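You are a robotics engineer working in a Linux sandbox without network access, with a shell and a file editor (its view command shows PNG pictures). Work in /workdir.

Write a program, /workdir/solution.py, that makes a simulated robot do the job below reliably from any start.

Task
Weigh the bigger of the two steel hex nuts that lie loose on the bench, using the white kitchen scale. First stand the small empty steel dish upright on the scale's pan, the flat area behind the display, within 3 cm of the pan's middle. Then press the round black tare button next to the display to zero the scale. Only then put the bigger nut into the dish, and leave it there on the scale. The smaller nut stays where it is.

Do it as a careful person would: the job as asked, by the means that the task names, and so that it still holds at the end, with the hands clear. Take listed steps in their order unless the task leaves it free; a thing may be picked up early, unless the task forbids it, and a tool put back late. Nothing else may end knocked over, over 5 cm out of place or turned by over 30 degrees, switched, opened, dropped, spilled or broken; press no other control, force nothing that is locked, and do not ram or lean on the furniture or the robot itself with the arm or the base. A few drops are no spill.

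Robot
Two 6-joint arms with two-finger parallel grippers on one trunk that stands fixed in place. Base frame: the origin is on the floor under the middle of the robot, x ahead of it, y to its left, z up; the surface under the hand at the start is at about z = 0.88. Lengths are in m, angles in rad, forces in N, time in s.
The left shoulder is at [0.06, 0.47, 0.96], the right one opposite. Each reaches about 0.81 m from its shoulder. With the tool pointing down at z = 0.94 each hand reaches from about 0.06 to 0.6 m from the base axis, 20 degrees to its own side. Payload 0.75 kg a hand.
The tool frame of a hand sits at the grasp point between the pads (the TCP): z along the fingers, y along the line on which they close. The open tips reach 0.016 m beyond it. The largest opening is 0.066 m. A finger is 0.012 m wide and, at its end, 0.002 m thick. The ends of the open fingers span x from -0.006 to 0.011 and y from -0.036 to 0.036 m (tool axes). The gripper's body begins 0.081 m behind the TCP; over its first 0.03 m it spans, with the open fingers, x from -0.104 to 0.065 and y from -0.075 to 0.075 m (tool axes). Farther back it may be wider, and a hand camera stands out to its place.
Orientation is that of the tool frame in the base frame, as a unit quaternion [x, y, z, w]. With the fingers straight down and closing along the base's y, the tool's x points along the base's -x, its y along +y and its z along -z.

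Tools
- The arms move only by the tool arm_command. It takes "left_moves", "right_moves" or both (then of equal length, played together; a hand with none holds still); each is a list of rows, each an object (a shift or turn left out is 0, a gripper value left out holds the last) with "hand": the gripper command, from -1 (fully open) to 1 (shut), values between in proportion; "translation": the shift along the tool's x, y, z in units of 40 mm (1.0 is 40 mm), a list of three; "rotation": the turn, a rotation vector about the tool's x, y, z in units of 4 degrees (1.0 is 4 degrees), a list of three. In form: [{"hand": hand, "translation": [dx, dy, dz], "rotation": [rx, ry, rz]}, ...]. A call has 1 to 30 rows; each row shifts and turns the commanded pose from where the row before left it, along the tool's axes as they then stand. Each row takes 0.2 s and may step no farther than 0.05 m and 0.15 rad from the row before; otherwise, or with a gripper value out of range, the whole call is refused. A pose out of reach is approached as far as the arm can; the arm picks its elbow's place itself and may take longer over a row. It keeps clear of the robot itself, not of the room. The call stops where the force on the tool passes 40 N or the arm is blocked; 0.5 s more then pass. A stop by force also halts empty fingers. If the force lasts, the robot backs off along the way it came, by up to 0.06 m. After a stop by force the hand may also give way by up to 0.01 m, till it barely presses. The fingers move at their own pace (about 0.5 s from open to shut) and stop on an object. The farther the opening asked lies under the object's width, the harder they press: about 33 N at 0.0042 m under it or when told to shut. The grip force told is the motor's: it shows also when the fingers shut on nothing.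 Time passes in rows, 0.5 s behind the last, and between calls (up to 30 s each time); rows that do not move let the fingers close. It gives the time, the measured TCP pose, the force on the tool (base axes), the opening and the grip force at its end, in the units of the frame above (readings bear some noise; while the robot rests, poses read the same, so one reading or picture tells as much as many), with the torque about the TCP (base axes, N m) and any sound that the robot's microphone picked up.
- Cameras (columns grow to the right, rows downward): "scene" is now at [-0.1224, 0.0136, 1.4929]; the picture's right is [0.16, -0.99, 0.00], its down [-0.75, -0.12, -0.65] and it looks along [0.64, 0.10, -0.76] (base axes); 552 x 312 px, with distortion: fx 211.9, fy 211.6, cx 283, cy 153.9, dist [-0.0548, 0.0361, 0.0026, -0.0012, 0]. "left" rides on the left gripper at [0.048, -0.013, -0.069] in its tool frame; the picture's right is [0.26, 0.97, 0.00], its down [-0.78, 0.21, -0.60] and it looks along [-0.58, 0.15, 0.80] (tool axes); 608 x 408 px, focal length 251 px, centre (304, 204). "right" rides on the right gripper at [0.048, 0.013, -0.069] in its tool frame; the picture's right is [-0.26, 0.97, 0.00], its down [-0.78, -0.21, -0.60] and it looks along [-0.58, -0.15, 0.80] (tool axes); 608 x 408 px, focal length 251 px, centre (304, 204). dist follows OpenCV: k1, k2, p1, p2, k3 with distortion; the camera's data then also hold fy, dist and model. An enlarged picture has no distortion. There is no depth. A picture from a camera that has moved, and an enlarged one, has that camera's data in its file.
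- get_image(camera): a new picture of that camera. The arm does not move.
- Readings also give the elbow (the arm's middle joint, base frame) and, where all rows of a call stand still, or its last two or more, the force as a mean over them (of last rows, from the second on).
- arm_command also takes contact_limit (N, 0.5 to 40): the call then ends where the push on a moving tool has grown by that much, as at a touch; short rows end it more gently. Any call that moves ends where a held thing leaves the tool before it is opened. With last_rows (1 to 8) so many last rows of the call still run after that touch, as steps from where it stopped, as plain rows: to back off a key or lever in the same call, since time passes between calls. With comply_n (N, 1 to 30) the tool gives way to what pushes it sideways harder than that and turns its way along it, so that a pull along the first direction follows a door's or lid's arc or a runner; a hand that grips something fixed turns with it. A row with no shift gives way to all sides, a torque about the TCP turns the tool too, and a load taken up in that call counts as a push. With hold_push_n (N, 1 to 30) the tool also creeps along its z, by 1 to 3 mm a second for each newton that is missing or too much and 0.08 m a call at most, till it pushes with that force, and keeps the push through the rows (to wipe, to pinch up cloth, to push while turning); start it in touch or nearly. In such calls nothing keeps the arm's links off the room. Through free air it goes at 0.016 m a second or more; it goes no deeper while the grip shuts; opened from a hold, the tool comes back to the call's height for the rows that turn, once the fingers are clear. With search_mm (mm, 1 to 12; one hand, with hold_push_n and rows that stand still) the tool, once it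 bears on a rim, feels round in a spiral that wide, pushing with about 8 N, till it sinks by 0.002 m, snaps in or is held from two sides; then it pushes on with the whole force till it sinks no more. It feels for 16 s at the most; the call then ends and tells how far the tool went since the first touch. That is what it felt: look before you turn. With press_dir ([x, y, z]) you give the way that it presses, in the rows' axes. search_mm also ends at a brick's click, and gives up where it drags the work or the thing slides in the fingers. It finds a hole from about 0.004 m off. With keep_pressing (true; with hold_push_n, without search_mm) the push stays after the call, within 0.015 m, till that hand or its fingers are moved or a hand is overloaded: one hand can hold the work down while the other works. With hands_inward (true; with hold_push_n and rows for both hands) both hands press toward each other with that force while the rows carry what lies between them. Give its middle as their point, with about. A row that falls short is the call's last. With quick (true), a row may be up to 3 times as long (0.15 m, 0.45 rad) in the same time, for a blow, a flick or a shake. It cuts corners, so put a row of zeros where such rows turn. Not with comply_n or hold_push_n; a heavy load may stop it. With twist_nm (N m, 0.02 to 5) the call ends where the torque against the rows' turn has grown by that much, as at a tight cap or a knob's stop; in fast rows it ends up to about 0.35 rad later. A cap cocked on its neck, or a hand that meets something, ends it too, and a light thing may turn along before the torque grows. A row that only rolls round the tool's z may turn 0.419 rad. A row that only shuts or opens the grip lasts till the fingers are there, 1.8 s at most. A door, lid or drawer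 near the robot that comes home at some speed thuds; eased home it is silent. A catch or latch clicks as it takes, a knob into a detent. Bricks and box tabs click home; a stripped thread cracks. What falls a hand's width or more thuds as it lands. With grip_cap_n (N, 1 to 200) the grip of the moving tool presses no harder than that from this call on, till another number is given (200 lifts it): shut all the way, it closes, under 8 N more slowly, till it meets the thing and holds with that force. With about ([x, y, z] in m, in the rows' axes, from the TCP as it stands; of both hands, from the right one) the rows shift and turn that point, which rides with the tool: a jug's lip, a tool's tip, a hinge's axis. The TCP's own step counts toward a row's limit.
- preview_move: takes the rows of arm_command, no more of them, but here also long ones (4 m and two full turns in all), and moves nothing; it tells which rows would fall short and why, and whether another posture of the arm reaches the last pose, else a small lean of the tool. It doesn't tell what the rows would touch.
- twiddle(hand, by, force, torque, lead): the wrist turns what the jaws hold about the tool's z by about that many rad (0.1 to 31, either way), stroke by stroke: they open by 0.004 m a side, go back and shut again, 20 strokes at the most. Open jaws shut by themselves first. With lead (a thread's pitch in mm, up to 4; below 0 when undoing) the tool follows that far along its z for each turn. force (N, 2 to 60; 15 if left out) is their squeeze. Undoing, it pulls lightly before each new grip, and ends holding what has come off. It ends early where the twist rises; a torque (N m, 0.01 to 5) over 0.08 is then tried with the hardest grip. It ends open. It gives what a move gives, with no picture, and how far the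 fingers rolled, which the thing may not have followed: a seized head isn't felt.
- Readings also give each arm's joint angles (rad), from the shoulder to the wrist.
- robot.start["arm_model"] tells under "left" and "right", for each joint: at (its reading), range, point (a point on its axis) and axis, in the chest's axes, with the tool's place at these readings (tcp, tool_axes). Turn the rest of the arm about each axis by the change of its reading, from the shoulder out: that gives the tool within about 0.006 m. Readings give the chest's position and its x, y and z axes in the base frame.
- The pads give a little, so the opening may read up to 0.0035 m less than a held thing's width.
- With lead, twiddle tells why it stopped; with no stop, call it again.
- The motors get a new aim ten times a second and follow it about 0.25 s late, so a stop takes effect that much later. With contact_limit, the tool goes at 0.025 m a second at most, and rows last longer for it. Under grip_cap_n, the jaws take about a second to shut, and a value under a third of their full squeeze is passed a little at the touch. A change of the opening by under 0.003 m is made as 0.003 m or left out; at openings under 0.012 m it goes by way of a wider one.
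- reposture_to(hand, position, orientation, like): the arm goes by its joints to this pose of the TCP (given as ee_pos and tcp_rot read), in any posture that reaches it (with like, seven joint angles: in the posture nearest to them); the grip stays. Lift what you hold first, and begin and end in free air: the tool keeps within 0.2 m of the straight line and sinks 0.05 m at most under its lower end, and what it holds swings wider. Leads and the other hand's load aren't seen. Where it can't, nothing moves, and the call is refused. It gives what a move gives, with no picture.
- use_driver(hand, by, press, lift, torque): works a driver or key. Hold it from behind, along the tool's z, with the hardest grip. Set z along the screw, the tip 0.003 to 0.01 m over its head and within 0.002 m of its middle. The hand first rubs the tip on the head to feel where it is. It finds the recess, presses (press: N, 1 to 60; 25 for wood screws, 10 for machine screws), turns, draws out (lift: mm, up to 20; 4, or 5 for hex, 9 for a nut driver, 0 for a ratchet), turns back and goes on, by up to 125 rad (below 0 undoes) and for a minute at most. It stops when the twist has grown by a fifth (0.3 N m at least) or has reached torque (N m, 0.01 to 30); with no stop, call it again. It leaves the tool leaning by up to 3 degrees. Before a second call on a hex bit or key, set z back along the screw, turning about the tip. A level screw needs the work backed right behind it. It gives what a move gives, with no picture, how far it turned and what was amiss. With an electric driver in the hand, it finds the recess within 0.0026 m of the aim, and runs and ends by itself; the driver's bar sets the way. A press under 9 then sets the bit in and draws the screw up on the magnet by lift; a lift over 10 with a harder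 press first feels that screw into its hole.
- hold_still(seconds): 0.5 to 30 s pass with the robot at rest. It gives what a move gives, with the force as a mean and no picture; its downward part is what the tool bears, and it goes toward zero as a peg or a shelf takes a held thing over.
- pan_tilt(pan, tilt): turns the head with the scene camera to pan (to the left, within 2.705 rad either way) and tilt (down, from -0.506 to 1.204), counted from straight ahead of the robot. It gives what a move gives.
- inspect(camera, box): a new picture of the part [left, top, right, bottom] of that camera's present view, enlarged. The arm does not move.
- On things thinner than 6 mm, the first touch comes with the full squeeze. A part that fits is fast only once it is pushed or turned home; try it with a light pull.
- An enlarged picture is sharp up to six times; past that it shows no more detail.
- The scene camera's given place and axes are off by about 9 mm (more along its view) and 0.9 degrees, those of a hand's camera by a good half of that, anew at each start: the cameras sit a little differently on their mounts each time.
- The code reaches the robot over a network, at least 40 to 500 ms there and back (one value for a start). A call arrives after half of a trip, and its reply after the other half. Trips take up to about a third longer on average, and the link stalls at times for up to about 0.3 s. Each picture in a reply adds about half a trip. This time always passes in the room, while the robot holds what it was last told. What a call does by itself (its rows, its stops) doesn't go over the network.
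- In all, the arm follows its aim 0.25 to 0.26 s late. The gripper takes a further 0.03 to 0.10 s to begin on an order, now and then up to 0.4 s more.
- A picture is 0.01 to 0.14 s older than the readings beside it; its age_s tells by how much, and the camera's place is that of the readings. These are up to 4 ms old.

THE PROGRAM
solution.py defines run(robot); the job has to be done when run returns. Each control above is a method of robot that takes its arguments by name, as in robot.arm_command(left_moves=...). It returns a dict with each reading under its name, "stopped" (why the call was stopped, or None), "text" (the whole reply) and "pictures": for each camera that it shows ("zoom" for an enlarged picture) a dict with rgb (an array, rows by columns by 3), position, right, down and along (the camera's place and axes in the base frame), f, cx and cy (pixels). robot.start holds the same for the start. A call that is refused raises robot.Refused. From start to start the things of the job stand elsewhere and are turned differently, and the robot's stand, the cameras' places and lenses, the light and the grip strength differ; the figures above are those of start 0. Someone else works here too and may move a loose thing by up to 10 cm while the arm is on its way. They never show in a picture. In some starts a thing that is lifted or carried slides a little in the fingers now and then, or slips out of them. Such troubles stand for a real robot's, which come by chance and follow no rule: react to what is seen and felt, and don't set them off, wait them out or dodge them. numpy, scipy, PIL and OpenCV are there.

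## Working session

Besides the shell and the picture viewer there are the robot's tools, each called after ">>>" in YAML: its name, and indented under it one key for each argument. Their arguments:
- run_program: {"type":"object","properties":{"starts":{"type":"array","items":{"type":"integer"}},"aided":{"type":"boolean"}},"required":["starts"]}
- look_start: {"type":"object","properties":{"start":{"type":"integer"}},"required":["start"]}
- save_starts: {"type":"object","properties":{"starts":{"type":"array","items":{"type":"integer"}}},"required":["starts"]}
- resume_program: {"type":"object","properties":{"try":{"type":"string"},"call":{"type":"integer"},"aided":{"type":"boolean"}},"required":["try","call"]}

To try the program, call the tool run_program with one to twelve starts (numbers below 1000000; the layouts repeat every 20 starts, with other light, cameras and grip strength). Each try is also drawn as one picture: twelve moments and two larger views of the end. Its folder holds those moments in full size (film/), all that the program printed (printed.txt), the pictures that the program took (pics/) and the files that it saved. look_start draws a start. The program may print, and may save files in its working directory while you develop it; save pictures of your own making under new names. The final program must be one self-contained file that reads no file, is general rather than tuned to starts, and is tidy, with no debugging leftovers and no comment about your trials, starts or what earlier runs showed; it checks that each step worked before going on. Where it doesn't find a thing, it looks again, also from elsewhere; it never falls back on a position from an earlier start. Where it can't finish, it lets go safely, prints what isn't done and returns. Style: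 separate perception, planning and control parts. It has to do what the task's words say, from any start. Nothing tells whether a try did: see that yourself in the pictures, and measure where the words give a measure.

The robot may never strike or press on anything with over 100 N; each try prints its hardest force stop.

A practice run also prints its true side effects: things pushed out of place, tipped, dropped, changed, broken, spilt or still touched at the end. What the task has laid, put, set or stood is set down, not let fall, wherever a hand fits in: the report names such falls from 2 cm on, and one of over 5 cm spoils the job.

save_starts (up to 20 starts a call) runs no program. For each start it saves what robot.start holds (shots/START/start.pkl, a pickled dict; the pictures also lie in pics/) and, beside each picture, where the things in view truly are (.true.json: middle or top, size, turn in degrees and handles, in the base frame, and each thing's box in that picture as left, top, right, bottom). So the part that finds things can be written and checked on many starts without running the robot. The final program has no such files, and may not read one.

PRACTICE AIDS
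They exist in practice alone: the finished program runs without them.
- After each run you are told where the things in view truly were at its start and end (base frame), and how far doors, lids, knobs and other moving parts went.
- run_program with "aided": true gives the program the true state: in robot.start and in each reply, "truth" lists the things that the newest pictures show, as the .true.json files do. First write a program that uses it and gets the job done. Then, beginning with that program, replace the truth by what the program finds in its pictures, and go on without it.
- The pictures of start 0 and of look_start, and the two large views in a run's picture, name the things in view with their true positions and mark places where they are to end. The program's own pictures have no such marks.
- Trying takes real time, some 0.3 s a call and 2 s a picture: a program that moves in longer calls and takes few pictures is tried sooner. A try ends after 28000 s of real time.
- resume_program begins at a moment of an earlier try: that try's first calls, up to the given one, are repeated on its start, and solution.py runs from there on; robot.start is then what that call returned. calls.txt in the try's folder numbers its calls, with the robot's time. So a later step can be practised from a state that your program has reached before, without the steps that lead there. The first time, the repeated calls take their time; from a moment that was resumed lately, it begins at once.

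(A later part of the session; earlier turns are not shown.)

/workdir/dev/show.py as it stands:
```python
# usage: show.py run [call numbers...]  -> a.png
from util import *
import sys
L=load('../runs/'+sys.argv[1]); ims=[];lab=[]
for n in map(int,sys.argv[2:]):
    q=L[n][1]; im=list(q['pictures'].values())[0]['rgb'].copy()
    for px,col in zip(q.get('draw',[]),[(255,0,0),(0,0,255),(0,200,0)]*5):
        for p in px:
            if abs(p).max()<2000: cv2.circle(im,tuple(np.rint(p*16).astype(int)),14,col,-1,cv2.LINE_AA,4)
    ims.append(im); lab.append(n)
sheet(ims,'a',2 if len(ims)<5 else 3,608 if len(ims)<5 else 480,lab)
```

>>> run_program:
  starts: [3,5,6,7,8,9,10,11]

```text
start 3: the program ran to its end; ended at 101 s after 69 calls; force stops 0; side effects: none; picture: runs/015_start3/film.png
truly, at the start (base frame, m): grit dish middle [0.365, -0.18, 0.898], turned 73.0 degrees; kitchen scale pan top [0.358, 0.06, 0.898], turned -90.0 degrees; kitchen scale tare button middle [0.254, 0.005, 0.899], slid to -0.0 (shut 0.0, open 0.002); m-sixteen hex nut middle [0.377, 0.182, 0.886], turned -129.0 degrees; kitchen scale middle [0.34, 0.06, 0.889], turned -90.0 degrees; right wire nail middle [0.51, 0.155, 0.926], slid to 0.0 (shut 0.0, open 0.016); m-ten hex nut middle [0.36, 0.31, 0.884], turned -90.0 degrees; left wire nail middle [0.51, 0.225, 0.926], slid to 0.0 (shut 0.0, open 0.016); nailed rail middle [0.51, 0.19, 0.897], turned -90.0 degrees; plywood feeder base middle [0.52, -0.21, 0.886], turned -87.0 degrees; mesh vent frame middle [0.545, -0.01, 0.889], turned -92.0 degrees; beech peg middle [0.59, 0.19, 0.926], slid to 0.0 (shut 0.0, open 0.014); pegged joint middle [0.59, 0.19, 0.9], turned -90.0 degrees; screwed cleat middle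 [0.51, 0.36, 0.897], turned -90.0 degrees; beech makers plaque middle [0.51, -0.37, 0.887], turned -93.0 degrees
truly, at the end (base frame, m): grit dish middle [0.355, 0.064, 0.916], turned 61.0 degrees; kitchen scale pan top [0.358, 0.06, 0.898], turned -90.0 degrees; kitchen scale tare button middle [0.254, 0.005, 0.899], slid to -0.0 (shut 0.0, open 0.002); m-sixteen hex nut middle [0.357, 0.06, 0.908], turned -118.0 degrees; m-ten hex nut middle [0.36, 0.31, 0.884], turned -90.0 degrees; screwed cleat middle [0.51, 0.36, 0.897], turned -90.0 degrees; beech makers plaque middle [0.51, -0.37, 0.887], turned -93.0 degrees; right wire nail middle [0.51, 0.155, 0.926], slid to 0.0 (shut 0.0, open 0.016); plywood feeder base middle [0.52, -0.21, 0.886], turned -87.0 degrees; nailed rail middle [0.51, 0.19, 0.897], turned -90.0 degrees; old batten middle [0.585, 0.36, 0.897], turned -90.0 degrees; rough ramp board middle [0.33, -0.62, 0.889], turned 0.0 degrees; kitchen scale middle [0.34, 0.06, 0.889], turned -90.0 degrees; pegged joint middle [0.59, 0.19, 0.9], turned -90.0 degrees; oak sample middle [0.56, -0.54, 0.892], turned 0.0 degrees; rough spare door middle [0.535, 0.56, 0.886], turned -88.0 degrees
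truly, parts that move: kitchen scale tare button slides from 0 (shut) to 2 (open) mm: -0 at the start, -0 to 2 on the way, -0 at the end; right wire nail slides from 0 (shut) to 16 (open) mm: 0 at the start, 0 to 0 on the way, 0 at the end; left wire nail slides from 0 (shut) to 16 (open) mm: 0 at the start, 0 to 0 on the way, 0 at the end; beech peg slides from 0 (shut) to 14 (open) mm: 0 at the start, 0 to 0 on the way, 0 at the end; right wood screw slides from 0 (shut) to 18 (open) mm: -0 at the start, -0 to -0 on the way, -0 at the end; left wood screw slides from 0 (shut) to 18 (open) mm: -0 at the start, -0 to -0 on the way, -0 at the end; glue gun switch turns from 0 (shut) to 60 (open) degrees: -0 at the start, -0 to -0 on the way, -0 at the end; glue gun trigger slides from 0 (shut) to 14 (open) mm: -0 at the start, -0 to -0 on the way, -0 at the end
Done: the bigger nut lies in the dish on the tared scale.

start 5: the program ran to its end; ended at 113 s after 87 calls; force stops 0; side effects: none; picture: runs/015_start5/film.png
truly, at the start (base frame, m): grit dish middle [0.469, -0.171, 0.898], turned -82.0 degrees; kitchen scale pan top [0.458, 0.01, 0.898], turned -90.0 degrees; kitchen scale tare button middle [0.354, -0.045, 0.899], slid to -0.0 (shut 0.0, open 0.002); m-sixteen hex nut middle [0.347, 0.179, 0.886], turned 176.0 degrees; kitchen scale middle [0.44, 0.01, 0.889], turned -90.0 degrees; m-ten hex nut middle [0.46, 0.26, 0.884], turned -90.0 degrees; nailed rail middle [0.61, 0.14, 0.897], turned -90.0 degrees; plywood feeder base middle [0.62, -0.26, 0.886], turned -87.0 degrees; right wood screw middle [0.61, 0.27, 0.925], slid to -0.0 (shut 0.0, open 0.018); mesh vent frame middle [0.645, -0.06, 0.889], turned -92.0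 degrees
truly, at the end (base frame, m): grit dish middle [0.46, 0.011, 0.916], turned -100.0 degrees; kitchen scale pan top [0.458, 0.01, 0.898], turned -90.0 degrees; kitchen scale tare button middle [0.354, -0.045, 0.899], slid to -0.0 (shut 0.0, open 0.002); m-sixteen hex nut middle [0.468, 0.004, 0.908], turned -165.0 degrees; screwed cleat middle [0.61, 0.31, 0.897], turned -90.0 degrees; beech makers plaque middle [0.61, -0.42, 0.887], turned -93.0 degrees; plywood feeder base middle [0.62, -0.26, 0.886], turned -87.0 degrees; nailed rail middle [0.61, 0.14, 0.897], turned -90.0 degrees; right wire nail middle [0.61, 0.105, 0.926], slid to 0.0 (shut 0.0, open 0.016); kitchen scale middle [0.44, 0.01, 0.889], turned -90.0 degrees; rough ramp board middle [0.43, -0.67, 0.889], turned 0.0 degrees; old batten middle [0.685, 0.31, 0.897], turned -90.0 degrees; rough spare door middle [0.635, 0.51, 0.886], turned -88.0 degrees
truly, parts that move: kitchen scale tare button slides from 0 (shut) to 2 (open) mm: -0 at the start, -0 to 2 on the way, -0 at the end; right wood screw slides from 0 (shut) to 18 (open) mm: -0 at the start, -0 to -0 on the way, -0 at the end; left wood screw slides from 0 (shut) to 18 (open) mm: -0 at the start, -0 to -0 on the way, -0 at the end; glue gun switch turns from 0 (shut) to 60 (open) degrees: -0 at the start, -0 to -0 on the way, -0 at the end; glue gun trigger slides from 0 (shut) to 14 (open) mm: -0 at the start, -0 to -0 on the way, -0 at the end; staple gun lever turns from 0 (shut) to 20 (open) degrees: -0 at the start, -0 to -0 on the way, -0 at the end; top right bench drawer slides from 0 (shut) to 421 (open) mm: 0 at the start, 0 to 0 on the way, 0 at the end; right wire nail slides from 0 (shut) to 16 (open) mm: 0 at the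 start, 0 to 0 on the way, 0 at the end
Looking again: the left arm was stopped (stopped in row 6 (left hand): the held thing left the tool; the commanded pose is now the measured one).
Done: the bigger nut lies in the dish on the tared scale.

start 6: the program ran to its end; ended at 107 s after 84 calls; force stops 0; side effects: none; picture: runs/015_start6/film.png
truly, at the start (base frame, m): grit dish middle [0.299, -0.137, 0.898], turned 58.0 degrees; kitchen scale pan top [0.408, 0.06, 0.898], turned -90.0 degrees; kitchen scale tare button middle [0.304, 0.005, 0.899], slid to -0.0 (shut 0.0, open 0.002); m-sixteen hex nut middle [0.271, 0.251, 0.886], turned -160.0 degrees; kitchen scale middle [0.39, 0.06, 0.889], turned -90.0 degrees; right wire nail middle [0.56, 0.155, 0.926], slid to 0.0 (shut 0.0, open 0.016); nailed rail middle [0.56, 0.19, 0.897], turned -90.0 degrees; plywood feeder base middle [0.57, -0.21, 0.886], turned -87.0 degrees; mesh vent frame middle [0.595, -0.01, 0.889], turned -92.0 degrees; right wood screw middle [0.56, 0.32, 0.925], slid to -0.0 (shut 0.0, open 0.018); beech peg middle [0.64, 0.19, 0.926], slid to 0.0 (shut 0.0, open 0.014); pegged joint middle [0.64, 0.19, 0.9], turned -90.0 degrees; screwed cleat middle [0.56, 0.36, 0.897], turned -90.0 degrees
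truly, at the end (base frame, m): grit dish middle [0.408, 0.06, 0.916], turned 32.0 degrees; kitchen scale pan top [0.408, 0.06, 0.898], turned -90.0 degrees; kitchen scale tare button middle [0.304, 0.005, 0.899], slid to -0.0 (shut 0.0, open 0.002); m-sixteen hex nut middle [0.409, 0.056, 0.908], turned -179.0 degrees; screwed cleat middle [0.56, 0.36, 0.897], turned -90.0 degrees; beech makers plaque middle [0.56, -0.37, 0.887], turned -93.0 degrees; nailed rail middle [0.56, 0.19, 0.897], turned -90.0 degrees; kitchen scale middle [0.39, 0.06, 0.889], turned -90.0 degrees; rough ramp board middle [0.38, -0.62, 0.889], turned 0.0 degrees; plywood feeder base middle [0.57, -0.21, 0.886], turned -87.0 degrees; old batten middle [0.635, 0.36, 0.897], turned -90.0 degrees; pegged joint middle [0.64, 0.19, 0.9], turned -90.0 degrees; oak sample middle [0.61, -0.54, 0.892], turned 0.0 degrees; rough spare door middle [0.585, 0.56, 0.886], turned -88.0 degrees
truly, parts that move: kitchen scale tare button slides from 0 (shut) to 2 (open) mm: -0 at the start, -0 to 2 on the way, -0 at the end; right wire nail slides from 0 (shut) to 16 (open) mm: 0 at the start, 0 to 0 on the way, 0 at the end; right wood screw slides from 0 (shut) to 18 (open) mm: -0 at the start, -0 to -0 on the way, -0 at the end; beech peg slides from 0 (shut) to 14 (open) mm: 0 at the start, 0 to 0 on the way, 0 at the end; left wood screw slides from 0 (shut) to 18 (open) mm: -0 at the start, -0 to -0 on the way, -0 at the end; left wire nail slides from 0 (shut) to 16 (open) mm: 0 at the start, 0 to 0 on the way, 0 at the end; top right bench drawer slides from 0 (shut) to 421 (open) mm: 0 at the start, 0 to 0 on the way, 0 at the end; glue gun switch turns from 0 (shut) to 60 (open) degrees: -0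 at the start, -0 to -0 on the way, -0 at the end
Looking again: the left arm was stopped (stopped in row 14 (left hand): the held thing left the tool; the commanded pose is now the measured one).
Done: the bigger nut lies in the dish on the tared scale.

start 7: the program ran to its end; ended at 92 s after 73 calls; force stops 0; side effects: none; picture: runs/015_start7/film.png
truly, at the start (base frame, m): grit dish middle [0.327, -0.235, 0.898], turned -136.0 degrees; kitchen scale pan top [0.408, 0.06, 0.898], turned -90.0 degrees; kitchen scale tare button middle [0.304, 0.005, 0.899], slid to -0.0 (shut 0.0, open 0.002); m-sixteen hex nut middle [0.352, 0.213, 0.886], turned 176.0 degrees; kitchen scale middle [0.39, 0.06, 0.889], turned -90.0 degrees; right wire nail middle [0.56, 0.155, 0.926], slid to 0.0 (shut 0.0, open 0.016); m-ten hex nut middle [0.41, 0.31, 0.884], turned -90.0 degrees; nailed rail middle [0.56, 0.19, 0.897], turned -90.0 degrees; plywood feeder base middle [0.57, -0.21, 0.886], turned -87.0 degrees; mesh vent frame middle [0.595, -0.01, 0.889], turned -92.0 degrees; beech makers plaque middle [0.56, -0.37, 0.887], turned -93.0 degrees; beech peg middle [0.64, 0.19, 0.926], slid to 0.0 (shut 0.0, open 0.014); pegged joint middle [0.64, 0.19, 0.9], turned -90.0 degrees
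truly, at the end (base frame, m): grit dish middle [0.405, 0.054, 0.916], turned -149.0 degrees; kitchen scale pan top [0.408, 0.06, 0.898], turned -90.0 degrees; kitchen scale tare button middle [0.304, 0.005, 0.899], slid to -0.0 (shut 0.0, open 0.002); m-sixteen hex nut middle [0.407, 0.051, 0.908], turned -165.0 degrees; m-ten hex nut middle [0.41, 0.31, 0.884], turned -90.0 degrees; screwed cleat middle [0.56, 0.36, 0.897], turned -90.0 degrees; beech makers plaque middle [0.56, -0.37, 0.887], turned -93.0 degrees; right wire nail middle [0.56, 0.155, 0.926], slid to 0.0 (shut 0.0, open 0.016); nailed rail middle [0.56, 0.19, 0.897], turned -90.0 degrees; plywood feeder base middle [0.57, -0.21, 0.886], turned -87.0 degrees; rough ramp board middle [0.38, -0.62, 0.889], turned 0.0 degrees; kitchen scale middle [0.39, 0.06, 0.889], turned -90.0 degrees; old batten middle [0.635, 0.36, 0.897], turned -90.0 degrees; beech peg middle [0.64, 0.19, 0.926], slid to 0.0 (shut 0.0, open 0.014); rough spare door middle [0.585, 0.56, 0.886], turned -88.0 degrees; pegged joint middle [0.64, 0.19, 0.9], turned -90.0 degrees
truly, parts that move: kitchen scale tare button slides from 0 (shut) to 2 (open) mm: -0 at the start, -0 to 2 on the way, -0 at the end; right wire nail slides from 0 (shut) to 16 (open) mm: 0 at the start, 0 to 0 on the way, 0 at the end; beech peg slides from 0 (shut) to 14 (open) mm: 0 at the start, 0 to 0 on the way, 0 at the end; right wood screw slides from 0 (shut) to 18 (open) mm: -0 at the start, -0 to -0 on the way, -0 at the end; left wood screw slides from 0 (shut) to 18 (open) mm: -0 at the start, -0 to -0 on the way, -0 at the end; left wire nail slides from 0 (shut) to 16 (open) mm: 0 at the start, 0 to 0 on the way, 0 at the end; top right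 bench drawer slides from 0 (shut) to 421 (open) mm: 0 at the start, 0 to 0 on the way, 0 at the end; glue gun switch turns from 0 (shut) to 60 (open) degrees: -0 at the start, -0 to -0 on the way, -0 at the end
Done: the bigger nut lies in the dish on the tared scale.

start 8: the program ran to its end; ended at 123 s after 103 calls; force stops 0; side effects: none; picture: runs/015_start8/film.png
truly, at the start (base frame, m): grit dish middle [0.393, -0.181, 0.898], turned -104.0 degrees; kitchen scale pan top [0.358, 0.01, 0.898], turned -90.0 degrees; kitchen scale tare button middle [0.254, -0.045, 0.899], slid to -0.0 (shut 0.0, open 0.002); m-sixteen hex nut middle [0.234, 0.192, 0.886], turned -135.0 degrees; kitchen scale middle [0.34, 0.01, 0.889], turned -90.0 degrees; right wire nail middle [0.51, 0.105, 0.926], slid to 0.0 (shut 0.0, open 0.016); m-ten hex nut middle [0.36, 0.26, 0.884], turned -90.0 degrees; left wire nail middle [0.51, 0.175, 0.926], slid to 0.0 (shut 0.0, open 0.016); plywood feeder base middle [0.52, -0.26, 0.886], turned -87.0 degrees; nailed rail middle [0.51, 0.14, 0.897], turned -90.0 degrees; mesh vent frame middle [0.545, -0.06, 0.889], turned -92.0 degrees; right wood screw middle [0.51, 0.27, 0.925], slid to -0.0 (shut 0.0, open 0.018); beech peg middle [0.59, 0.14, 0.926], slid to 0.0 (shut 0.0, open 0.014); pegged joint middle [0.59, 0.14, 0.9], turned -90.0 degrees; beech makers plaque middle [0.51, -0.42, 0.887], turned -93.0 degrees; screwed cleat middle [0.51, 0.31, 0.897], turned -90.0 degrees
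truly, at the end (base frame, m): grit dish middle [0.355, 0.012, 0.916], turned -90.0 degrees; kitchen scale pan top [0.358, 0.01, 0.898], turned -90.0 degrees; kitchen scale tare button middle [0.254, -0.045, 0.899], slid to -0.0 (shut 0.0, open 0.002); m-sixteen hex nut middle [0.356, 0.004, 0.908], turned -121.0 degrees; m-ten hex nut middle [0.36, 0.26, 0.884], turned -90.0 degrees; screwed cleat middle [0.51, 0.31, 0.897], turned -90.0 degrees; beech makers plaque middle [0.51, -0.42, 0.887], turned -93.0 degrees; plywood feeder base middle [0.52, -0.26, 0.886], turned -87.0 degrees; old batten middle [0.585, 0.31, 0.897], turned -90.0 degrees; nailed rail middle [0.51, 0.14, 0.897], turned -90.0 degrees; rough spare door middle [0.535, 0.51, 0.886], turned -88.0 degrees; glue gun switch middle [0.654, -0.31, 0.921], turned to -0.0 degrees (shut 0.0, open 60.0); pegged joint middle [0.59, 0.14, 0.9], turned -90.0 degrees; kitchen scale middle [0.34, 0.01, 0.889], turned -90.0 degrees; rough ramp board middle [0.33, -0.67, 0.889], turned 0.0 degrees; oak sample middle [0.56, -0.59, 0.892], turned 0.0 degrees
truly, parts that move: kitchen scale tare button slides from 0 (shut) to 2 (open) mm: -0 at the start, -0 to 2 on the way, -0 at the end; right wire nail slides from 0 (shut) to 16 (open) mm: 0 at the start, 0 to 0 on the way, 0 at the end; left wire nail slides from 0 (shut) to 16 (open) mm: 0 at the start, 0 to 0 on the way, 0 at the end; right wood screw slides from 0 (shut) to 18 (open) mm: -0 at the start, -0 to -0 on the way, -0 at the end; beech peg slides from 0 (shut) to 14 (open) mm: 0 at the start, 0 to 0 on the way, 0 at the end; glue gun switch turns from 0 (shut) to 60 (open) degrees: -0 at the start, -0 to -0 on the way, -0 at the end; left wood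 screw slides from 0 (shut) to 18 (open) mm: -0 at the start, -0 to -0 on the way, -0 at the end; glue gun trigger slides from 0 (shut) to 14 (open) mm: -0 at the start, -0 to -0 on the way, -0 at the end
Looking again: the dish is no longer where it was.
Looking again: the dish is no longer where it was.
Looking again: the dish is no longer where it was.
Done: the bigger nut lies in the dish on the tared scale.

start 9: the program ran to its end; ended at 103 s after 72 calls; force stops 0; side effects: none; picture: runs/015_start9/film.png
truly, at the start (base frame, m): grit dish middle [0.376, -0.147, 0.898], turned 150.0 degrees; kitchen scale pan top [0.408, 0.06, 0.898], turned -90.0 degrees; kitchen scale tare button middle [0.304, 0.005, 0.899], slid to -0.0 (shut 0.0, open 0.002); m-sixteen hex nut middle [0.341, 0.205, 0.886], turned 119.0 degrees; kitchen scale middle [0.39, 0.06, 0.889], turned -90.0 degrees; m-ten hex nut middle [0.41, 0.31, 0.884], turned -90.0 degrees; right wire nail middle [0.56, 0.155, 0.926], slid to 0.0 (shut 0.0, open 0.016); left wire nail middle [0.56, 0.225, 0.926], slid to 0.0 (shut 0.0, open 0.016); nailed rail middle [0.56, 0.19, 0.897], turned -90.0 degrees; right wood screw middle [0.56, 0.32, 0.925], slid to -0.0 (shut 0.0, open 0.018); beech peg middle [0.64, 0.19, 0.926], slid to 0.0 (shut 0.0, open 0.014); screwed cleat middle [0.56, 0.36, 0.897], turned -90.0 degrees; left wood screw middle [0.56, 0.4, 0.925], slid to -0.0 (shut 0.0, open 0.018); pegged joint middle [0.64, 0.19, 0.9], turned -90.0 degrees; plywood feeder base middle [0.57, -0.21, 0.886], turned -87.0 degrees; mesh vent frame middle [0.595, -0.01, 0.889], turned -92.0 degrees
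truly, at the end (base frame, m): grit dish middle [0.406, 0.062, 0.916], turned 180.0 degrees; kitchen scale pan top [0.408, 0.06, 0.898], turned -90.0 degrees; kitchen scale tare button middle [0.304, 0.005, 0.899], slid to -0.0 (shut 0.0, open 0.002); m-sixteen hex nut middle [0.406, 0.057, 0.908], turned 119.0 degrees; m-ten hex nut middle [0.41, 0.31, 0.884], turned -90.0 degrees; screwed cleat middle [0.56, 0.36, 0.897], turned -90.0 degrees; beech makers plaque middle [0.56, -0.37, 0.887], turned -93.0 degrees; nailed rail middle [0.56, 0.19, 0.897], turned -90.0 degrees; rough ramp board middle [0.38, -0.62, 0.889], turned 0.0 degrees; plywood feeder base middle [0.57, -0.21, 0.886], turned -87.0 degrees; kitchen scale middle [0.39, 0.06, 0.889], turned -90.0 degrees; old batten middle [0.635, 0.36, 0.897], turned -90.0 degrees; pegged joint middle [0.64, 0.19, 0.9], turned -90.0 degrees; oak sample middle [0.61, -0.54, 0.892], turned 0.0 degrees; rough spare door middle [0.585, 0.56, 0.886], turned -88.0 degrees; glue gun switch middle [0.704, -0.26, 0.921], turned to -0.0 degrees (shut 0.0, open 60.0)
truly, parts that move: kitchen scale tare button slides from 0 (shut) to 2 (open) mm: -0 at the start, -0 to 2 on the way, -0 at the end; right wire nail slides from 0 (shut) to 16 (open) mm: 0 at the start, 0 to 0 on the way, 0 at the end; left wire nail slides from 0 (shut) to 16 (open) mm: 0 at the start, 0 to 0 on the way, 0 at the end; right wood screw slides from 0 (shut) to 18 (open) mm: -0 at the start, -0 to -0 on the way, -0 at the end; beech peg slides from 0 (shut) to 14 (open) mm: 0 at the start, 0 to 0 on the way, 0 at the end; left wood screw slides from 0 (shut) to 18 (open) mm: -0 at the start, -0 to -0 on the way, -0 at the end; glue gun switch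 turns from 0 (shut) to 60 (open) degrees: -0 at the start, -0 to -0 on the way, -0 at the end; top right bench drawer slides from 0 (shut) to 421 (open) mm: 0 at the start, 0 to 0 on the way, 0 at the end
Done: the bigger nut lies in the dish on the tared scale.

start 10: the program ran to its end; ended at 234 s after 130 calls; force stops 0; side effects: none; picture: runs/015_start10/film.png
truly, at the start (base frame, m): grit dish middle [0.33, -0.192, 0.898], turned -113.0 degrees; kitchen scale pan top [0.358, 0.06, 0.898], turned -90.0 degrees; kitchen scale tare button middle [0.254, 0.005, 0.899], slid to -0.0 (shut 0.0, open 0.002); m-sixteen hex nut middle [0.401, 0.336, 0.886], turned 101.0 degrees; kitchen scale middle [0.34, 0.06, 0.889], turned -90.0 degrees; m-ten hex nut middle [0.36, 0.31, 0.884], turned -90.0 degrees; plywood feeder base middle [0.52, -0.21, 0.886], turned -87.0 degrees; nailed rail middle [0.51, 0.19, 0.897], turned -90.0 degrees; mesh vent frame middle [0.545, -0.01, 0.889], turned -92.0 degrees; beech peg middle [0.59, 0.19, 0.926], slid to 0.0 (shut 0.0, open 0.014); pegged joint middle [0.59, 0.19, 0.9], turned -90.0 degrees; beech makers plaque middle [0.51, -0.37, 0.887], turned -93.0 degrees; screwed cleat middle [0.51, 0.36, 0.897], turned -90.0 degrees
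truly, at the end (base frame, m): grit dish middle [0.361, 0.06, 0.916], turned -108.0 degrees; kitchen scale pan top [0.358, 0.06, 0.898], turned -90.0 degrees; kitchen scale tare button middle [0.254, 0.005, 0.899], slid to -0.0 (shut 0.0, open 0.002); m-sixteen hex nut middle [0.36, 0.061, 0.908], turned 76.0 degrees; m-ten hex nut middle [0.36, 0.31, 0.884], turned -90.0 degrees; screwed cleat middle [0.51, 0.36, 0.897], turned -90.0 degrees; beech makers plaque middle [0.51, -0.37, 0.887], turned -93.0 degrees; right wire nail middle [0.51, 0.155, 0.926], slid to 0.0 (shut 0.0, open 0.016); plywood feeder base middle [0.52, -0.21, 0.886], turned -87.0 degrees; nailed rail middle [0.51, 0.19, 0.897], turned -90.0 degrees; old batten middle [0.585, 0.36, 0.897], turned -90.0 degrees; beech peg middle [0.59, 0.19, 0.926], slid to 0.0 (shut 0.0, open 0.014); rough spare door middle [0.535, 0.56, 0.886], turned -88.0 degrees; rough ramp board middle [0.33, -0.62, 0.889], turned 0.0 degrees; pegged joint middle [0.59, 0.19, 0.9], turned -90.0 degrees; kitchen scale middle [0.34, 0.06, 0.889], turned -90.0 degrees
truly, parts that move: kitchen scale tare button slides from 0 (shut) to 2 (open) mm: -0 at the start, -0 to 2 on the way, -0 at the end; beech peg slides from 0 (shut) to 14 (open) mm: 0 at the start, 0 to 0 on the way, 0 at the end; right wood screw slides from 0 (shut) to 18 (open) mm: -0 at the start, -0 to -0 on the way, -0 at the end; left wire nail slides from 0 (shut) to 16 (open) mm: 0 at the start, 0 to 0 on the way, 0 at the end; right wire nail slides from 0 (shut) to 16 (open) mm: 0 at the start, 0 to 0 on the way, 0 at the end; left wood screw slides from 0 (shut) to 18 (open) mm: -0 at the start, -0 to -0 on the way, -0 at the end; old screw slides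 from 0 (shut) to 18 (open) mm: 18 at the start, 18 to 18 on the way, 18 at the end; glue gun switch turns from 0 (shut) to 60 (open) degrees: -0 at the start, -0 to -0 on the way, -0 at the end
Looking again: the dish is no longer where it was.
Looking again: the dish is no longer where it was.
Looking again: the dish is no longer where it was.
Done: the bigger nut lies in the dish on the tared scale.

start 11: the program ran to its end; ended at 104 s after 83 calls; force stops 0; side effects: none; picture: runs/015_start11/film.png
truly, at the start (base frame, m): grit dish middle [0.369, -0.358, 0.898], turned -119.0 degrees; kitchen scale pan top [0.408, -0.04, 0.898], turned -90.0 degrees; kitchen scale tare button middle [0.304, -0.095, 0.899], slid to -0.0 (shut 0.0, open 0.002); m-sixteen hex nut middle [0.346, 0.232, 0.886], turned -48.0 degrees; kitchen scale middle [0.39, -0.04, 0.889], turned -90.0 degrees; m-ten hex nut middle [0.41, 0.21, 0.884], turned -90.0 degrees; plywood feeder base middle [0.57, -0.31, 0.886], turned -87.0 degrees; right wire nail middle [0.56, 0.055, 0.926], slid to 0.0 (shut 0.0, open 0.016); left wire nail middle [0.56, 0.125, 0.926], slid to 0.0 (shut 0.0, open 0.016); nailed rail middle [0.56, 0.09, 0.897], turned -90.0 degrees; beech makers plaque middle [0.56, -0.47, 0.887], turned -93.0 degrees; right wood screw middle [0.56, 0.22, 0.925], slid to -0.0 (shut 0.0, open 0.018); mesh vent frame middle [0.595, -0.11, 0.889], turned -92.0 degrees; beech peg middle [0.64, 0.09, 0.926], slid to 0.0 (shut 0.0, open 0.014); screwed cleat middle [0.56, 0.26, 0.897], turned -90.0 degrees; pegged joint middle [0.64, 0.09, 0.9], turned -90.0 degrees
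truly, at the end (base frame, m): grit dish middle [0.406, -0.038, 0.916], turned -101.0 degrees; kitchen scale pan top [0.408, -0.04, 0.898], turned -90.0 degrees; kitchen scale tare button middle [0.304, -0.095, 0.899], slid to -0.0 (shut 0.0, open 0.002); m-sixteen hex nut middle [0.409, -0.047, 0.908], turned -60.0 degrees; screwed cleat middle [0.56, 0.26, 0.897], turned -90.0 degrees; plywood feeder base middle [0.57, -0.31, 0.886], turned -87.0 degrees; beech makers plaque middle [0.56, -0.47, 0.887], turned -93.0 degrees; rough spare door middle [0.585, 0.46, 0.886], turned -88.0 degrees; kitchen scale middle [0.39, -0.04, 0.889], turned -90.0 degrees; old batten middle [0.635, 0.26, 0.897], turned -90.0 degrees; sander battery middle [0.59, 0.66, 1.013], turned 0.0 degrees; nailed rail middle [0.56, 0.09, 0.897], turned -90.0 degrees; orbital sander switch middle [0.549, 0.66, 0.949], turned to -0.0 degrees (shut 0.0, open 60.0); mesh vent frame middle [0.595, -0.11, 0.889], turned -92.0 degrees; glue gun switch middle [0.704, -0.36, 0.921], turned to -0.0 degrees (shut 0.0, open 60.0)
truly, parts that move: kitchen scale tare button slides from 0 (shut) to 2 (open) mm: -0 at the start, -0 to 2 on the way, -0 at the end; right wire nail slides from 0 (shut) to 16 (open) mm: 0 at the start, 0 to 0 on the way, 0 at the end; left wire nail slides from 0 (shut) to 16 (open) mm: 0 at the start, 0 to 0 on the way, 0 at the end; right wood screw slides from 0 (shut) to 18 (open) mm: -0 at the start, -0 to -0 on the way, -0 at the end; beech peg slides from 0 (shut) to 14 (open) mm: 0 at the start, 0 to 0 on the way, 0 at the end; glue gun switch turns from 0 (shut) to 60 (open) degrees: -0 at the start, -0 to -0 on the way, -0 at the end; orbital sander switch turns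 from 0 (shut) to 60 (open) degrees: -0 at the start, -0 to -0 on the way, -0 at the end; left wood screw slides from 0 (shut) to 18 (open) mm: -0 at the start, -0 to -0 on the way, -0 at the end
Looking again: the dish is no longer where it was.
Done: the bigger nut lies in the dish on the tared scale.
```

```bash
cd /workdir/dev && for s in 8 10 11; do echo == $s; grep -B3 TROUBLE ../runs/015_start$s/notes.txt | cut -c1-140; grep LAYOUT ../runs/015_start$s/notes.txt | cut -c1-130; done; for s in 7 9; do echo == $s; grep "LAYOUT\|push\|fit bigger" ../runs/015_start$s/notes.txt | cut -c1-130; done
```

```text
== 8
[15 14s] move right [ 0.4058 -0.2041  0.9458] miss [ 2.3  0.5 -2.5  0.  -0.1  0.1] F [2.7, 1.2, 6.3] w 0.028 0.727 None
[16 14s] locate 7 8 [1.5 2.9 2.4] [0.98 0.77 0.45] [ 1.7 -1.1 -1.8  1.4  0.4 -0.8] False
[16 14s] fit dish 0.43 1.0 True [ 0.6  1.3 -1.3] [-0.1 -0.  -1.6]
[16 14s] TROUBLE the dish is no longer where it was
--
[26 26s] fit dish 0.6 0.28 True [2.3 0.6 0.6] [ 0.  -0.   0.7]
[26 26s] fit dish 0.54 0.28 True [-1.1 -0.1 -0.8] [-0.  0.  0.]
[26 26s] fit dish 0.54 0.36 True [0.6 1.1 1.8] [ 0. -0. -0.]
[26 26s] TROUBLE the dish is no longer where it was
--
[35 36s] locate 29 37 [1.5 1.2 1.9] [0.17 0.42 0.14] [ 1.8  0.1  3.   0.5  2.6 -0.2] True
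[35 36s] fix [ 9.6  2.2 23.4  1.2  5.7 -0.4]
[35 36s] fit dish 0.81 0.6 True [-3.   1.1  1.8] [-0.   0.   3.7]
[35 36s] TROUBLE the dish is no longer where it was
[12 6s] LAYOUT scale [0.3268 0.0275 0.898 ] zero True dish [ 0.3817 -0.1629  0.9162] inf nut [0.2195 0.2087 0.8934] small [0.345 0
[24 20s] LAYOUT scale [0.3269 0.0274 0.898 ] zero True dish [ 0.3386 -0.132   0.9161] inf nut [0.2195 0.2087 0.8934] small [0.345 
[33 29s] LAYOUT scale [0.3269 0.0274 0.898 ] zero True dish [ 0.3387 -0.132   0.9161] inf nut [0.2195 0.2087 0.8934] small [0.345 
[42 39s] LAYOUT scale [0.3269 0.0274 0.898 ] zero True dish [ 0.3387 -0.132   0.9161] inf nut [0.2195 0.2087 0.8934] small [0.345 
[64 68s] LAYOUT scale [0.3269 0.0275 0.898 ] zero False dish [0.342  0.0298 0.9343] 0.0036 nut [0.2195 0.2087 0.8934] small [0.345
[80 89s] LAYOUT scale [0.3269 0.0275 0.898 ] zero True dish [0.3422 0.0298 0.934 ] 0.0034 nut [0.2195 0.2087 0.8934] small [0.345 
[103 121s] LAYOUT scale [0.3269 0.0275 0.898 ] zero False dish [0.3423 0.0298 0.934 ] 0.0034 nut [0.3466 0.0214 0.9114] small [0.3
== 10
[15 21s] move right [ 0.3466 -0.2391  0.9464] miss [-0.7  1.5  0.   0.1  0.   0.3] F [0.9, 2.0, 7.9] w 0.028 0.605 None
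[16 21s] locate 16 19 [0.7 0.7 0.6] [0.16 0.21 0.13] [-0.3  0.6  0.4 -0.4  0.1 -0.1] True
[16 21s] fix [-1.1  1.7  1.2 -0.4  0.1 -0.1]
[16 21s] TROUBLE the dish is no longer where it was
--
[72 119s] locate 17 23 [0.7 0.8 0.4] [0.18 0.21 0.07] [-0.1  0.2  0.3  0.1  0.5 -0.1] True
[72 119s] fix [-1.2  0.9  1.   0.1  0.6 -0.1]
[72 119s] fit dish 0.75 0.31 True [ 0.8 -1.2  0.5] [-0. -0.  0.]
[72 119s] TROUBLE the dish is no longer where it was
--
[96 168s] locate 18 27 [0.6 0.9 0.4] [0.2  0.2  0.08] [ 0.6 -0.7 -0.   0.9  0.7  0. ] True
[96 168s] fix [ 1.6 -1.7 -1.5  1.1  0.8  0.1]
[96 168s] fit dish 0.74 0.55 True [ 0.9 -1.3  2. ] [-0. -0. -0.]
[96 168s] TROUBLE the dish is no longer where it was
[12 7s] LAYOUT scale [0.3311 0.0514 0.898 ] zero True dish [ 0.3188 -0.2005  0.9162] inf nut [0.3955 0.3281 0.8934] small [0.354 0
[24 28s] LAYOUT scale [0.3312 0.0514 0.898 ] zero True dish [ 0.3773 -0.2762  0.9162] inf nut [0.3955 0.3281 0.8934] small [0.354 
[47 68s] LAYOUT scale [0.3312 0.0514 0.898 ] zero False dish [0.3518 0.0514 0.9342] 0.0027 nut [0.3955 0.3281 0.8934] small [0.354
[61 94s] LAYOUT scale [0.3311 0.0514 0.898 ] zero True dish [0.3521 0.0514 0.9339] 0.003 nut [0.3955 0.3281 0.8934] small [0.354 0
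[84 140s] LAYOUT scale [0.3312 0.0514 0.898 ] zero True dish [0.3518 0.0514 0.9342] 0.0027 nut [0.4002 0.3312 0.8934] small [0.354
[108 190s] LAYOUT scale [0.3311 0.0514 0.898 ] zero True dish [0.3518 0.0514 0.9343] 0.0026 nut [0.4108 0.3348 0.8933] small [0.35
[130 229s] LAYOUT scale [0.3311 0.0514 0.898 ] zero False dish [0.3521 0.0515 0.934 ] 0.0029 nut [0.3554 0.0529 0.9114] small [0.3
== 11
[15 14s] move right [ 0.3873 -0.4075  0.9464] miss [ 0.6  1.3  1.1  0.3 -0.2 -0. ] F [1.9, -0.6, 7.2] w 0.0281 0.607 None
[16 14s] locate 19 19 [0.4 0.5 0.4] [0.12 0.17 0.07] [-0.3  0.1 -0.  -0.1 -0.2 -0. ] True
[16 14s] fix [-1.   0.2  0.1 -0.1 -0.2 -0. ]
[16 14s] TROUBLE the dish is no longer where it was
[12 6s] LAYOUT scale [ 0.3823 -0.0478  0.898 ] zero True dish [ 0.3639 -0.3666  0.9162] inf nut [0.3368 0.2243 0.8933] small [0.40
[24 19s] LAYOUT scale [ 0.3823 -0.0479  0.898 ] zero True dish [ 0.3382 -0.4395  0.9163] inf nut [0.3368 0.2244 0.8933] small [0.4
[46 51s] LAYOUT scale [ 0.3823 -0.0479  0.898 ] zero False dish [ 0.3982 -0.0453  0.9343] 0.0032 nut [0.3368 0.2244 0.8932] small 
[60 70s] LAYOUT scale [ 0.3823 -0.0479  0.898 ] zero True dish [ 0.3985 -0.0452  0.934 ] 0.0031 nut [0.3368 0.2243 0.8933] small [
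[83 101s] LAYOUT scale [ 0.3823 -0.0479  0.898 ] zero False dish [ 0.3983 -0.0453  0.9342] 0.0031 nut [ 0.4027 -0.0544  0.915 ] sm
== 7
[12 6s] fit bigger nut 1.0 1.0 True [0.1 0.6 0.2] [ 0.  -0.  -3.2]
[12 6s] LAYOUT scale [0.3963 0.0602 0.898 ] zero True dish [ 0.3346 -0.2351  0.9164] inf nut [0.3581 0.2136 0.8934] small [0.416 0
[27 32s] push 2.5 [ 0.1  0.6 -1.   0.1 -0.   0.1] [0.4292 0.0182 0.9345] F [-9.7, -13.5, 0.3] None
[36 39s] fit bigger nut 1.0 1.0 True [ 0.2 -0.4  0.2] [ 0.  -0.  -3.3]
[36 39s] LAYOUT scale [0.3963 0.0602 0.898 ] zero False dish [0.4119 0.055  0.934 ] 0.0059 nut [0.3582 0.2136 0.8934] small [0.416
[43 53s] push 5 [ 0.4  0.4 -4.  -1.1 -0.6  0.1] [0.315  0.0008 0.9172] F [5.9, -13.0, 10.4] None
[51 60s] fit bigger nut 1.0 1.0 True [0.2 0.6 0.2] [ 0.  -0.  -3.4]
[51 60s] LAYOUT scale [0.3963 0.0602 0.898 ] zero True dish [0.4119 0.0549 0.934 ] 0.0059 nut [0.3582 0.2136 0.8934] small [0.416 
[53 66s] fit bigger nut 1.0 0.97 True [-0.2  0.   1.2] [-0.  -0.   0.4]
[55 68s] fit bigger nut 1.0 0.97 True [ 0.8  0.7 -0.7] [-0.   0.  -0.1]
[64 83s] push 2.5 [ 0.4 -0.5 -4.6 -0.2 -0.4  0.1] [0.4178 0.0492 0.9203] F [0.5, -0.7, 5.4] None
[73 90s] fit bigger nut 1.0 0.88 True [0.2 0.6 0.2] [-0.  -0.1  4.7]
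[73 90s] LAYOUT scale [0.3963 0.0602 0.898 ] zero False dish [0.4119 0.0549 0.934 ] 0.006 nut [0.4178 0.0513 0.9114] small [0.416 
== 9
[12 6s] fit bigger nut 1.0 1.0 True [ 0.5 -0.2  0.2] [ 0.  -0.  -0.8]
[12 6s] LAYOUT scale [0.3832 0.0689 0.898 ] zero True dish [ 0.3709 -0.1381  0.9163] inf nut [0.3335 0.2138 0.8934] small [0.401 0
[25 33s] push 2.5 [ 1.3  2.1 -1.9  2.  -1.  -0.2] [0.3561 0.0703 0.9317] F [9.3, 16.6, 8.7] None
[34 43s] fit bigger nut 1.0 1.0 True [ 0.5 -0.2  0.2] [ 0.  -0.1 -0.7]
[34 43s] LAYOUT scale [0.3832 0.0689 0.898 ] zero False dish [0.3992 0.0709 0.9341] 0.0027 nut [0.3335 0.2138 0.8934] small [0.401
[42 60s] push 5 [ 0.4 -1.2 -7.1 -1.3 -0.6 -0.1] [0.3006 0.0055 0.9171] F [5.3, -9.9, 10.6] None
[50 66s] fit bigger nut 1.0 1.0 True [ 0.5 -0.2  0.2] [ 0.  -0.  -0.8]
[50 66s] LAYOUT scale [0.3832 0.0689 0.898 ] zero True dish [0.3992 0.0709 0.934 ] 0.0027 nut [0.3335 0.2138 0.8934] small [0.401 
[52 74s] fit bigger nut 1.0 1.0 True [ 0.4  0.6 -0.5] [-0.   0.   0.3]
[54 76s] fit bigger nut 1.0 1.0 True [ 0.1 -0.5  0.5] [-0.  0.  0.]
[63 92s] push 2.5 [ 0.3 -0.7 -1.6 -0.3  0.   0.1] [0.402  0.0636 0.9229] F [1.3, -3.3, 9.6] None
[72 100s] fit bigger nut 1.0 0.78 True [0.2 0.4 0.2] [ 0.  -0.1  0.4]
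[72 100s] LAYOUT scale [0.3832 0.0689 0.898 ] zero False dish [0.3993 0.0709 0.934 ] 0.0026 nut [0.4039 0.0667 0.9114] small [0.40
```

```bash
cd /workdir/dev && awk -F'[[ ]' '$2>=9 && $2<=56' ../runs/015_start8/notes.txt | grep -v "likely\|fit bigger\|LAYOUT" | cut -c1-150; python show.py 015_start8 14 16 26 35 && cp a.png b.png && python show.py 015_start10 70 72 96 120
```

```text
[9 6s] locate 96 107 [1.  0.9 0.5] [0.14 0.16 0.05] [-1.2  0.9 -0.1  0.4 -0.4  0.6] True
[9 6s] fix [-17.9  17.7  -0.4   1.7  -1.4   2.3]
[10 6s] locate 83 95 [0.9 1.4 0.7] [0.22 0.15 0.06] [-0.2  1.  -0.  -0.5 -0.1 -0.3] True
[10 6s] fix [-3.4 12.1  0.8 -2.1 -0.6 -1. ]
[11 6s] fit dish 1.0 1.0 True [ 1.1 -0.9  0.2] [ 0.  -0.  -0.9]
[12 6s] plan right 0.3 yaws 29 31 z [ 0.14  0.21 -0.97]
[13 12s] move right [ 0.408  -0.2008  1.0015] miss [-0.9  1.2  4.7  0.3  0.2 -0.1] F [-13.3, -8.4, -4.0] w 0.028 0.771 None
[14 12s] locate 22 30 [0.7 0.4 0.5] [0.1  0.2  0.06] [-0.5  0.3 -0.5 -0.1 -0.2  0.4] True
[14 12s] fix [-6.   4.3 -5.7 -0.4 -0.6  1.2]
[14 12s] fit dish 0.72 0.96 True [ 1.3  0.2 -0.6] [-0.   0.  -3.5]
[14 12s] seen [ 0.3818 -0.1646  0.9155] 25.6
[15 14s] move right [ 0.4058 -0.2041  0.9458] miss [ 2.3  0.5 -2.5  0.  -0.1  0.1] F [2.7, 1.2, 6.3] w 0.028 0.727 None
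[16 14s] locate 7 8 [1.5 2.9 2.4] [0.98 0.77 0.45] [ 1.7 -1.1 -1.8  1.4  0.4 -0.8] False
[16 14s] fit dish 0.43 1.0 True [ 0.6  1.3 -1.3] [-0.1 -0.  -1.6]
[16 14s] TROUBLE the dish is no longer where it was
[17 17s] move right [ 0.4081 -0.2036  1.0333] miss [ 0.1 -2.5 -1.5 -0.3  0.1 -0.1] F [0.4, 0.7, -8.9] w 0.028 0.797 None
[18 20s] move right [ 0.33 -0.34  1.15] miss [-1.3 -2.   1.7  0.2 -0.3  0. ] F [0.2, 0.4, -9.6] w 0.066 0.819 None
[22 20s] fit_scale 1.0 1.0
[23 20s] fit dish 1.0 1.0 True [ 1.  -0.2  0.1] [0.  0.1 0.9]
[24 20s] plan right 0.33 yaws 46 31 z [ 0.14  0.21 -0.97]
[25 26s] move right [ 0.3748 -0.1607  1.0014] miss [-2.3  4.6  0.1 -0.4  0.1  0.1] F [-13.6, -10.4, -3.7] w 0.028 0.788 None
[26 26s] locate 11 12 [1.9 1.7 2.1] [0.38 0.68 0.25] [-1.7  0.1 -2.5 -0.6 -2.9 -0.2] True
[26 26s] fix [ -4.5  -0.4 -10.9  -0.8  -4.1  -0.3]
[26 26s] fit dish 0.6 0.28 True [2.3 0.6 0.6] [ 0.  -0.   0.7]
[26 26s] fit dish 0.54 0.28 True [-1.1 -0.1 -0.8] [-0.  0.  0.]
[26 26s] fit dish 0.54 0.36 True [0.6 1.1 1.8] [ 0. -0. -0.]
[26 26s] TROUBLE the dish is no longer where it was
[27 29s] move right [ 0.33 -0.34  1.15] miss [ 2.5 -3.1 -3.9  0.4  0.4  0.2] F [-1.4, 1.1, -8.7] w 0.066 0.848 None
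[31 29s] fit_scale 1.0 1.0
[32 29s] fit dish 1.0 0.99 True [ 1.1 -0.2  0.1] [ 0.   0.1 -2.3]
[33 29s] plan right 0.53 yaws 73 91 z [ 0.14 -0.21 -0.97]
[34 36s] move right [ 0.2962 -0.114   1.0014] miss [-4.2  3.   3.6  0.1 -0.8  0.2] F [-1.9, -2.1, 4.0] w 0.028 0.758 None
[35 36s] locate 29 37 [1.5 1.2 1.9] [0.17 0.42 0.14] [ 1.8  0.1  3.   0.5  2.6 -0.2] True
[35 36s] fix [ 9.6  2.2 23.4  1.2  5.7 -0.4]
[35 36s] fit dish 0.81 0.6 True [-3.   1.1  1.8] [-0.   0.   3.7]
[35 36s] TROUBLE the dish is no longer where it was
[36 39s] move right [ 0.33 -0.34  1.15] miss [ 3.3 -0.9  0.9  0.8  0.4  0.4] F [-1.8, 0.2, -9.8] w 0.066 0.798 None
[40 39s] fit_scale 1.0 1.0
[41 39s] fit dish 1.0 1.0 True [ 1.1 -0.2  0.1] [ 0.   0.1 -1.2]
[42 39s] plan right 0.28 yaws 59 76 z [ 0.14 -0.21 -0.97]
[43 46s] move right [ 0.3018 -0.1043  1.0014] miss [-3.3 -0.3 -1.3 -0.1 -0.6  0.1] F [-7.1, -13.0, -3.8] w 0.028 0.738 None
[44 46s] locate 18 22 [0.7 0.6 1. ] [0.12 0.22 0.08] [-0.8 -0.2 -2.2  0.4 -1.9  0.5] True
[44 46s] fix [-1.8  0.3 -7.5  0.5 -2.3  0.7]
[44 46s] fit dish 0.92 0.97 True [ 1.3 -0.7 -0.4] [0.1 0.  1.3]
[44 46s] seen [ 0.339  -0.1322  0.9157] 60.0
[45 48s] move right [ 0.3015 -0.1053  0.9461] miss [ 0.8  0.   0.4  0.1 -0.1  0.2] F [1.2, 2.5, 6.5] w 0.028 0.716 None
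[46 48s] locate 6 7 [0.8 2.5 1.3] [1.08 0.39 0.14] [-0.6 -1.8 -1.3  2.7 -0.9  0.1] False
[46 48s] fit dish 0.83 0.98 True [0.3 0.1 0.5] [ 0.1 -0.   0. ]
[46 48s] seen [ 0.3397 -0.1312  0.9161] 60.1
[47 50s] move right [ 0.3022 -0.1043  0.9116] miss [ 0.1  0.   1.  -0.2  0.1 -0.3] F [1.0, 1.6, 6.4] w 0.028 0.698 None
[48 51s] grip 0.0 0.002 32.7
[49 53s] move right [ 0.3022 -0.1043  0.9475] miss [-1.5 -0.7 -0.8 -0.2  0.5 -0.2] F [0.5, -0.4, -10.4] w 0.002 0.718 None
[50 53s] fit dish 0.53 1.0 True [-0.2  0.7  2.4] [ 0.9  1.1 -0.6]
[50 53s] held [ 0.1  0.9 -1.8 -1.5 -0.2  0.2]
[51 56s] move right [0.3017 0.0427 0.9499] miss [-0.3  1.2  0.9  0.  -0.1  0.4] F [-9.9, -20.4, -3.6] w 0.002 0.898 None
[52 56s] on_scale 0.19 0.8 [-0.  -0.2  1.8] [-0.78  1.42  0.45]
[52 56s] fix [-1.9 -0.8  0.2 -0.8  1.4  0.5]
[52 56s] fit dish 0.54 0.69 True [ 0.4 -0.   0.2] [0.4 1.4 0.1]
[52 56s] fit dish 0.53 0.84 True [-0.2 -0.1 -0.7] [-0.7  8.  -0.5]
[52 56s] fit dish 0.54 0.92 True [-0.2 -0.4 -4. ] [ -0.  -11.    0.8]
[52 56s] held [ 0.7  0.4 -0.8  1.1 -0.  -0.6]
[53 56s] on_scale 0.8 0.96 [-0.  -0.1  0.1] [ 0.01  0.01 -0.01]
[54 58s] move right [0.3008 0.0418 0.9354] miss [ 1.3  0.2 -0.4 -0.  -0.3  0.4] F [2.1, 3.4, 5.5] w 0.002 0.888 None
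[54 58s] expect [0.3008 0.0418 0.9324]
[55 60s] push 2.5 [ 0.5  0.8 -4.4  0.3 -0.5  0.1] [0.3025 0.0428 0.9306] F [-0.5, -1.5, 5.5] None
[56 61s] grip 0.019999999999999997 0.02 0.0
[56 61s] released [0.3022 0.0424 0.9297]Traceback (most recent call last):
  File "/workdir/dev/show.py", line 6, in <module>
    q=L[n][1]; im=list(q['pictures'].values())[0]['rgb'].copy()
                  ~~~~~~~~~~~~~~~~~~~~~~~~~~~~^^^
IndexError: list index out of range
```

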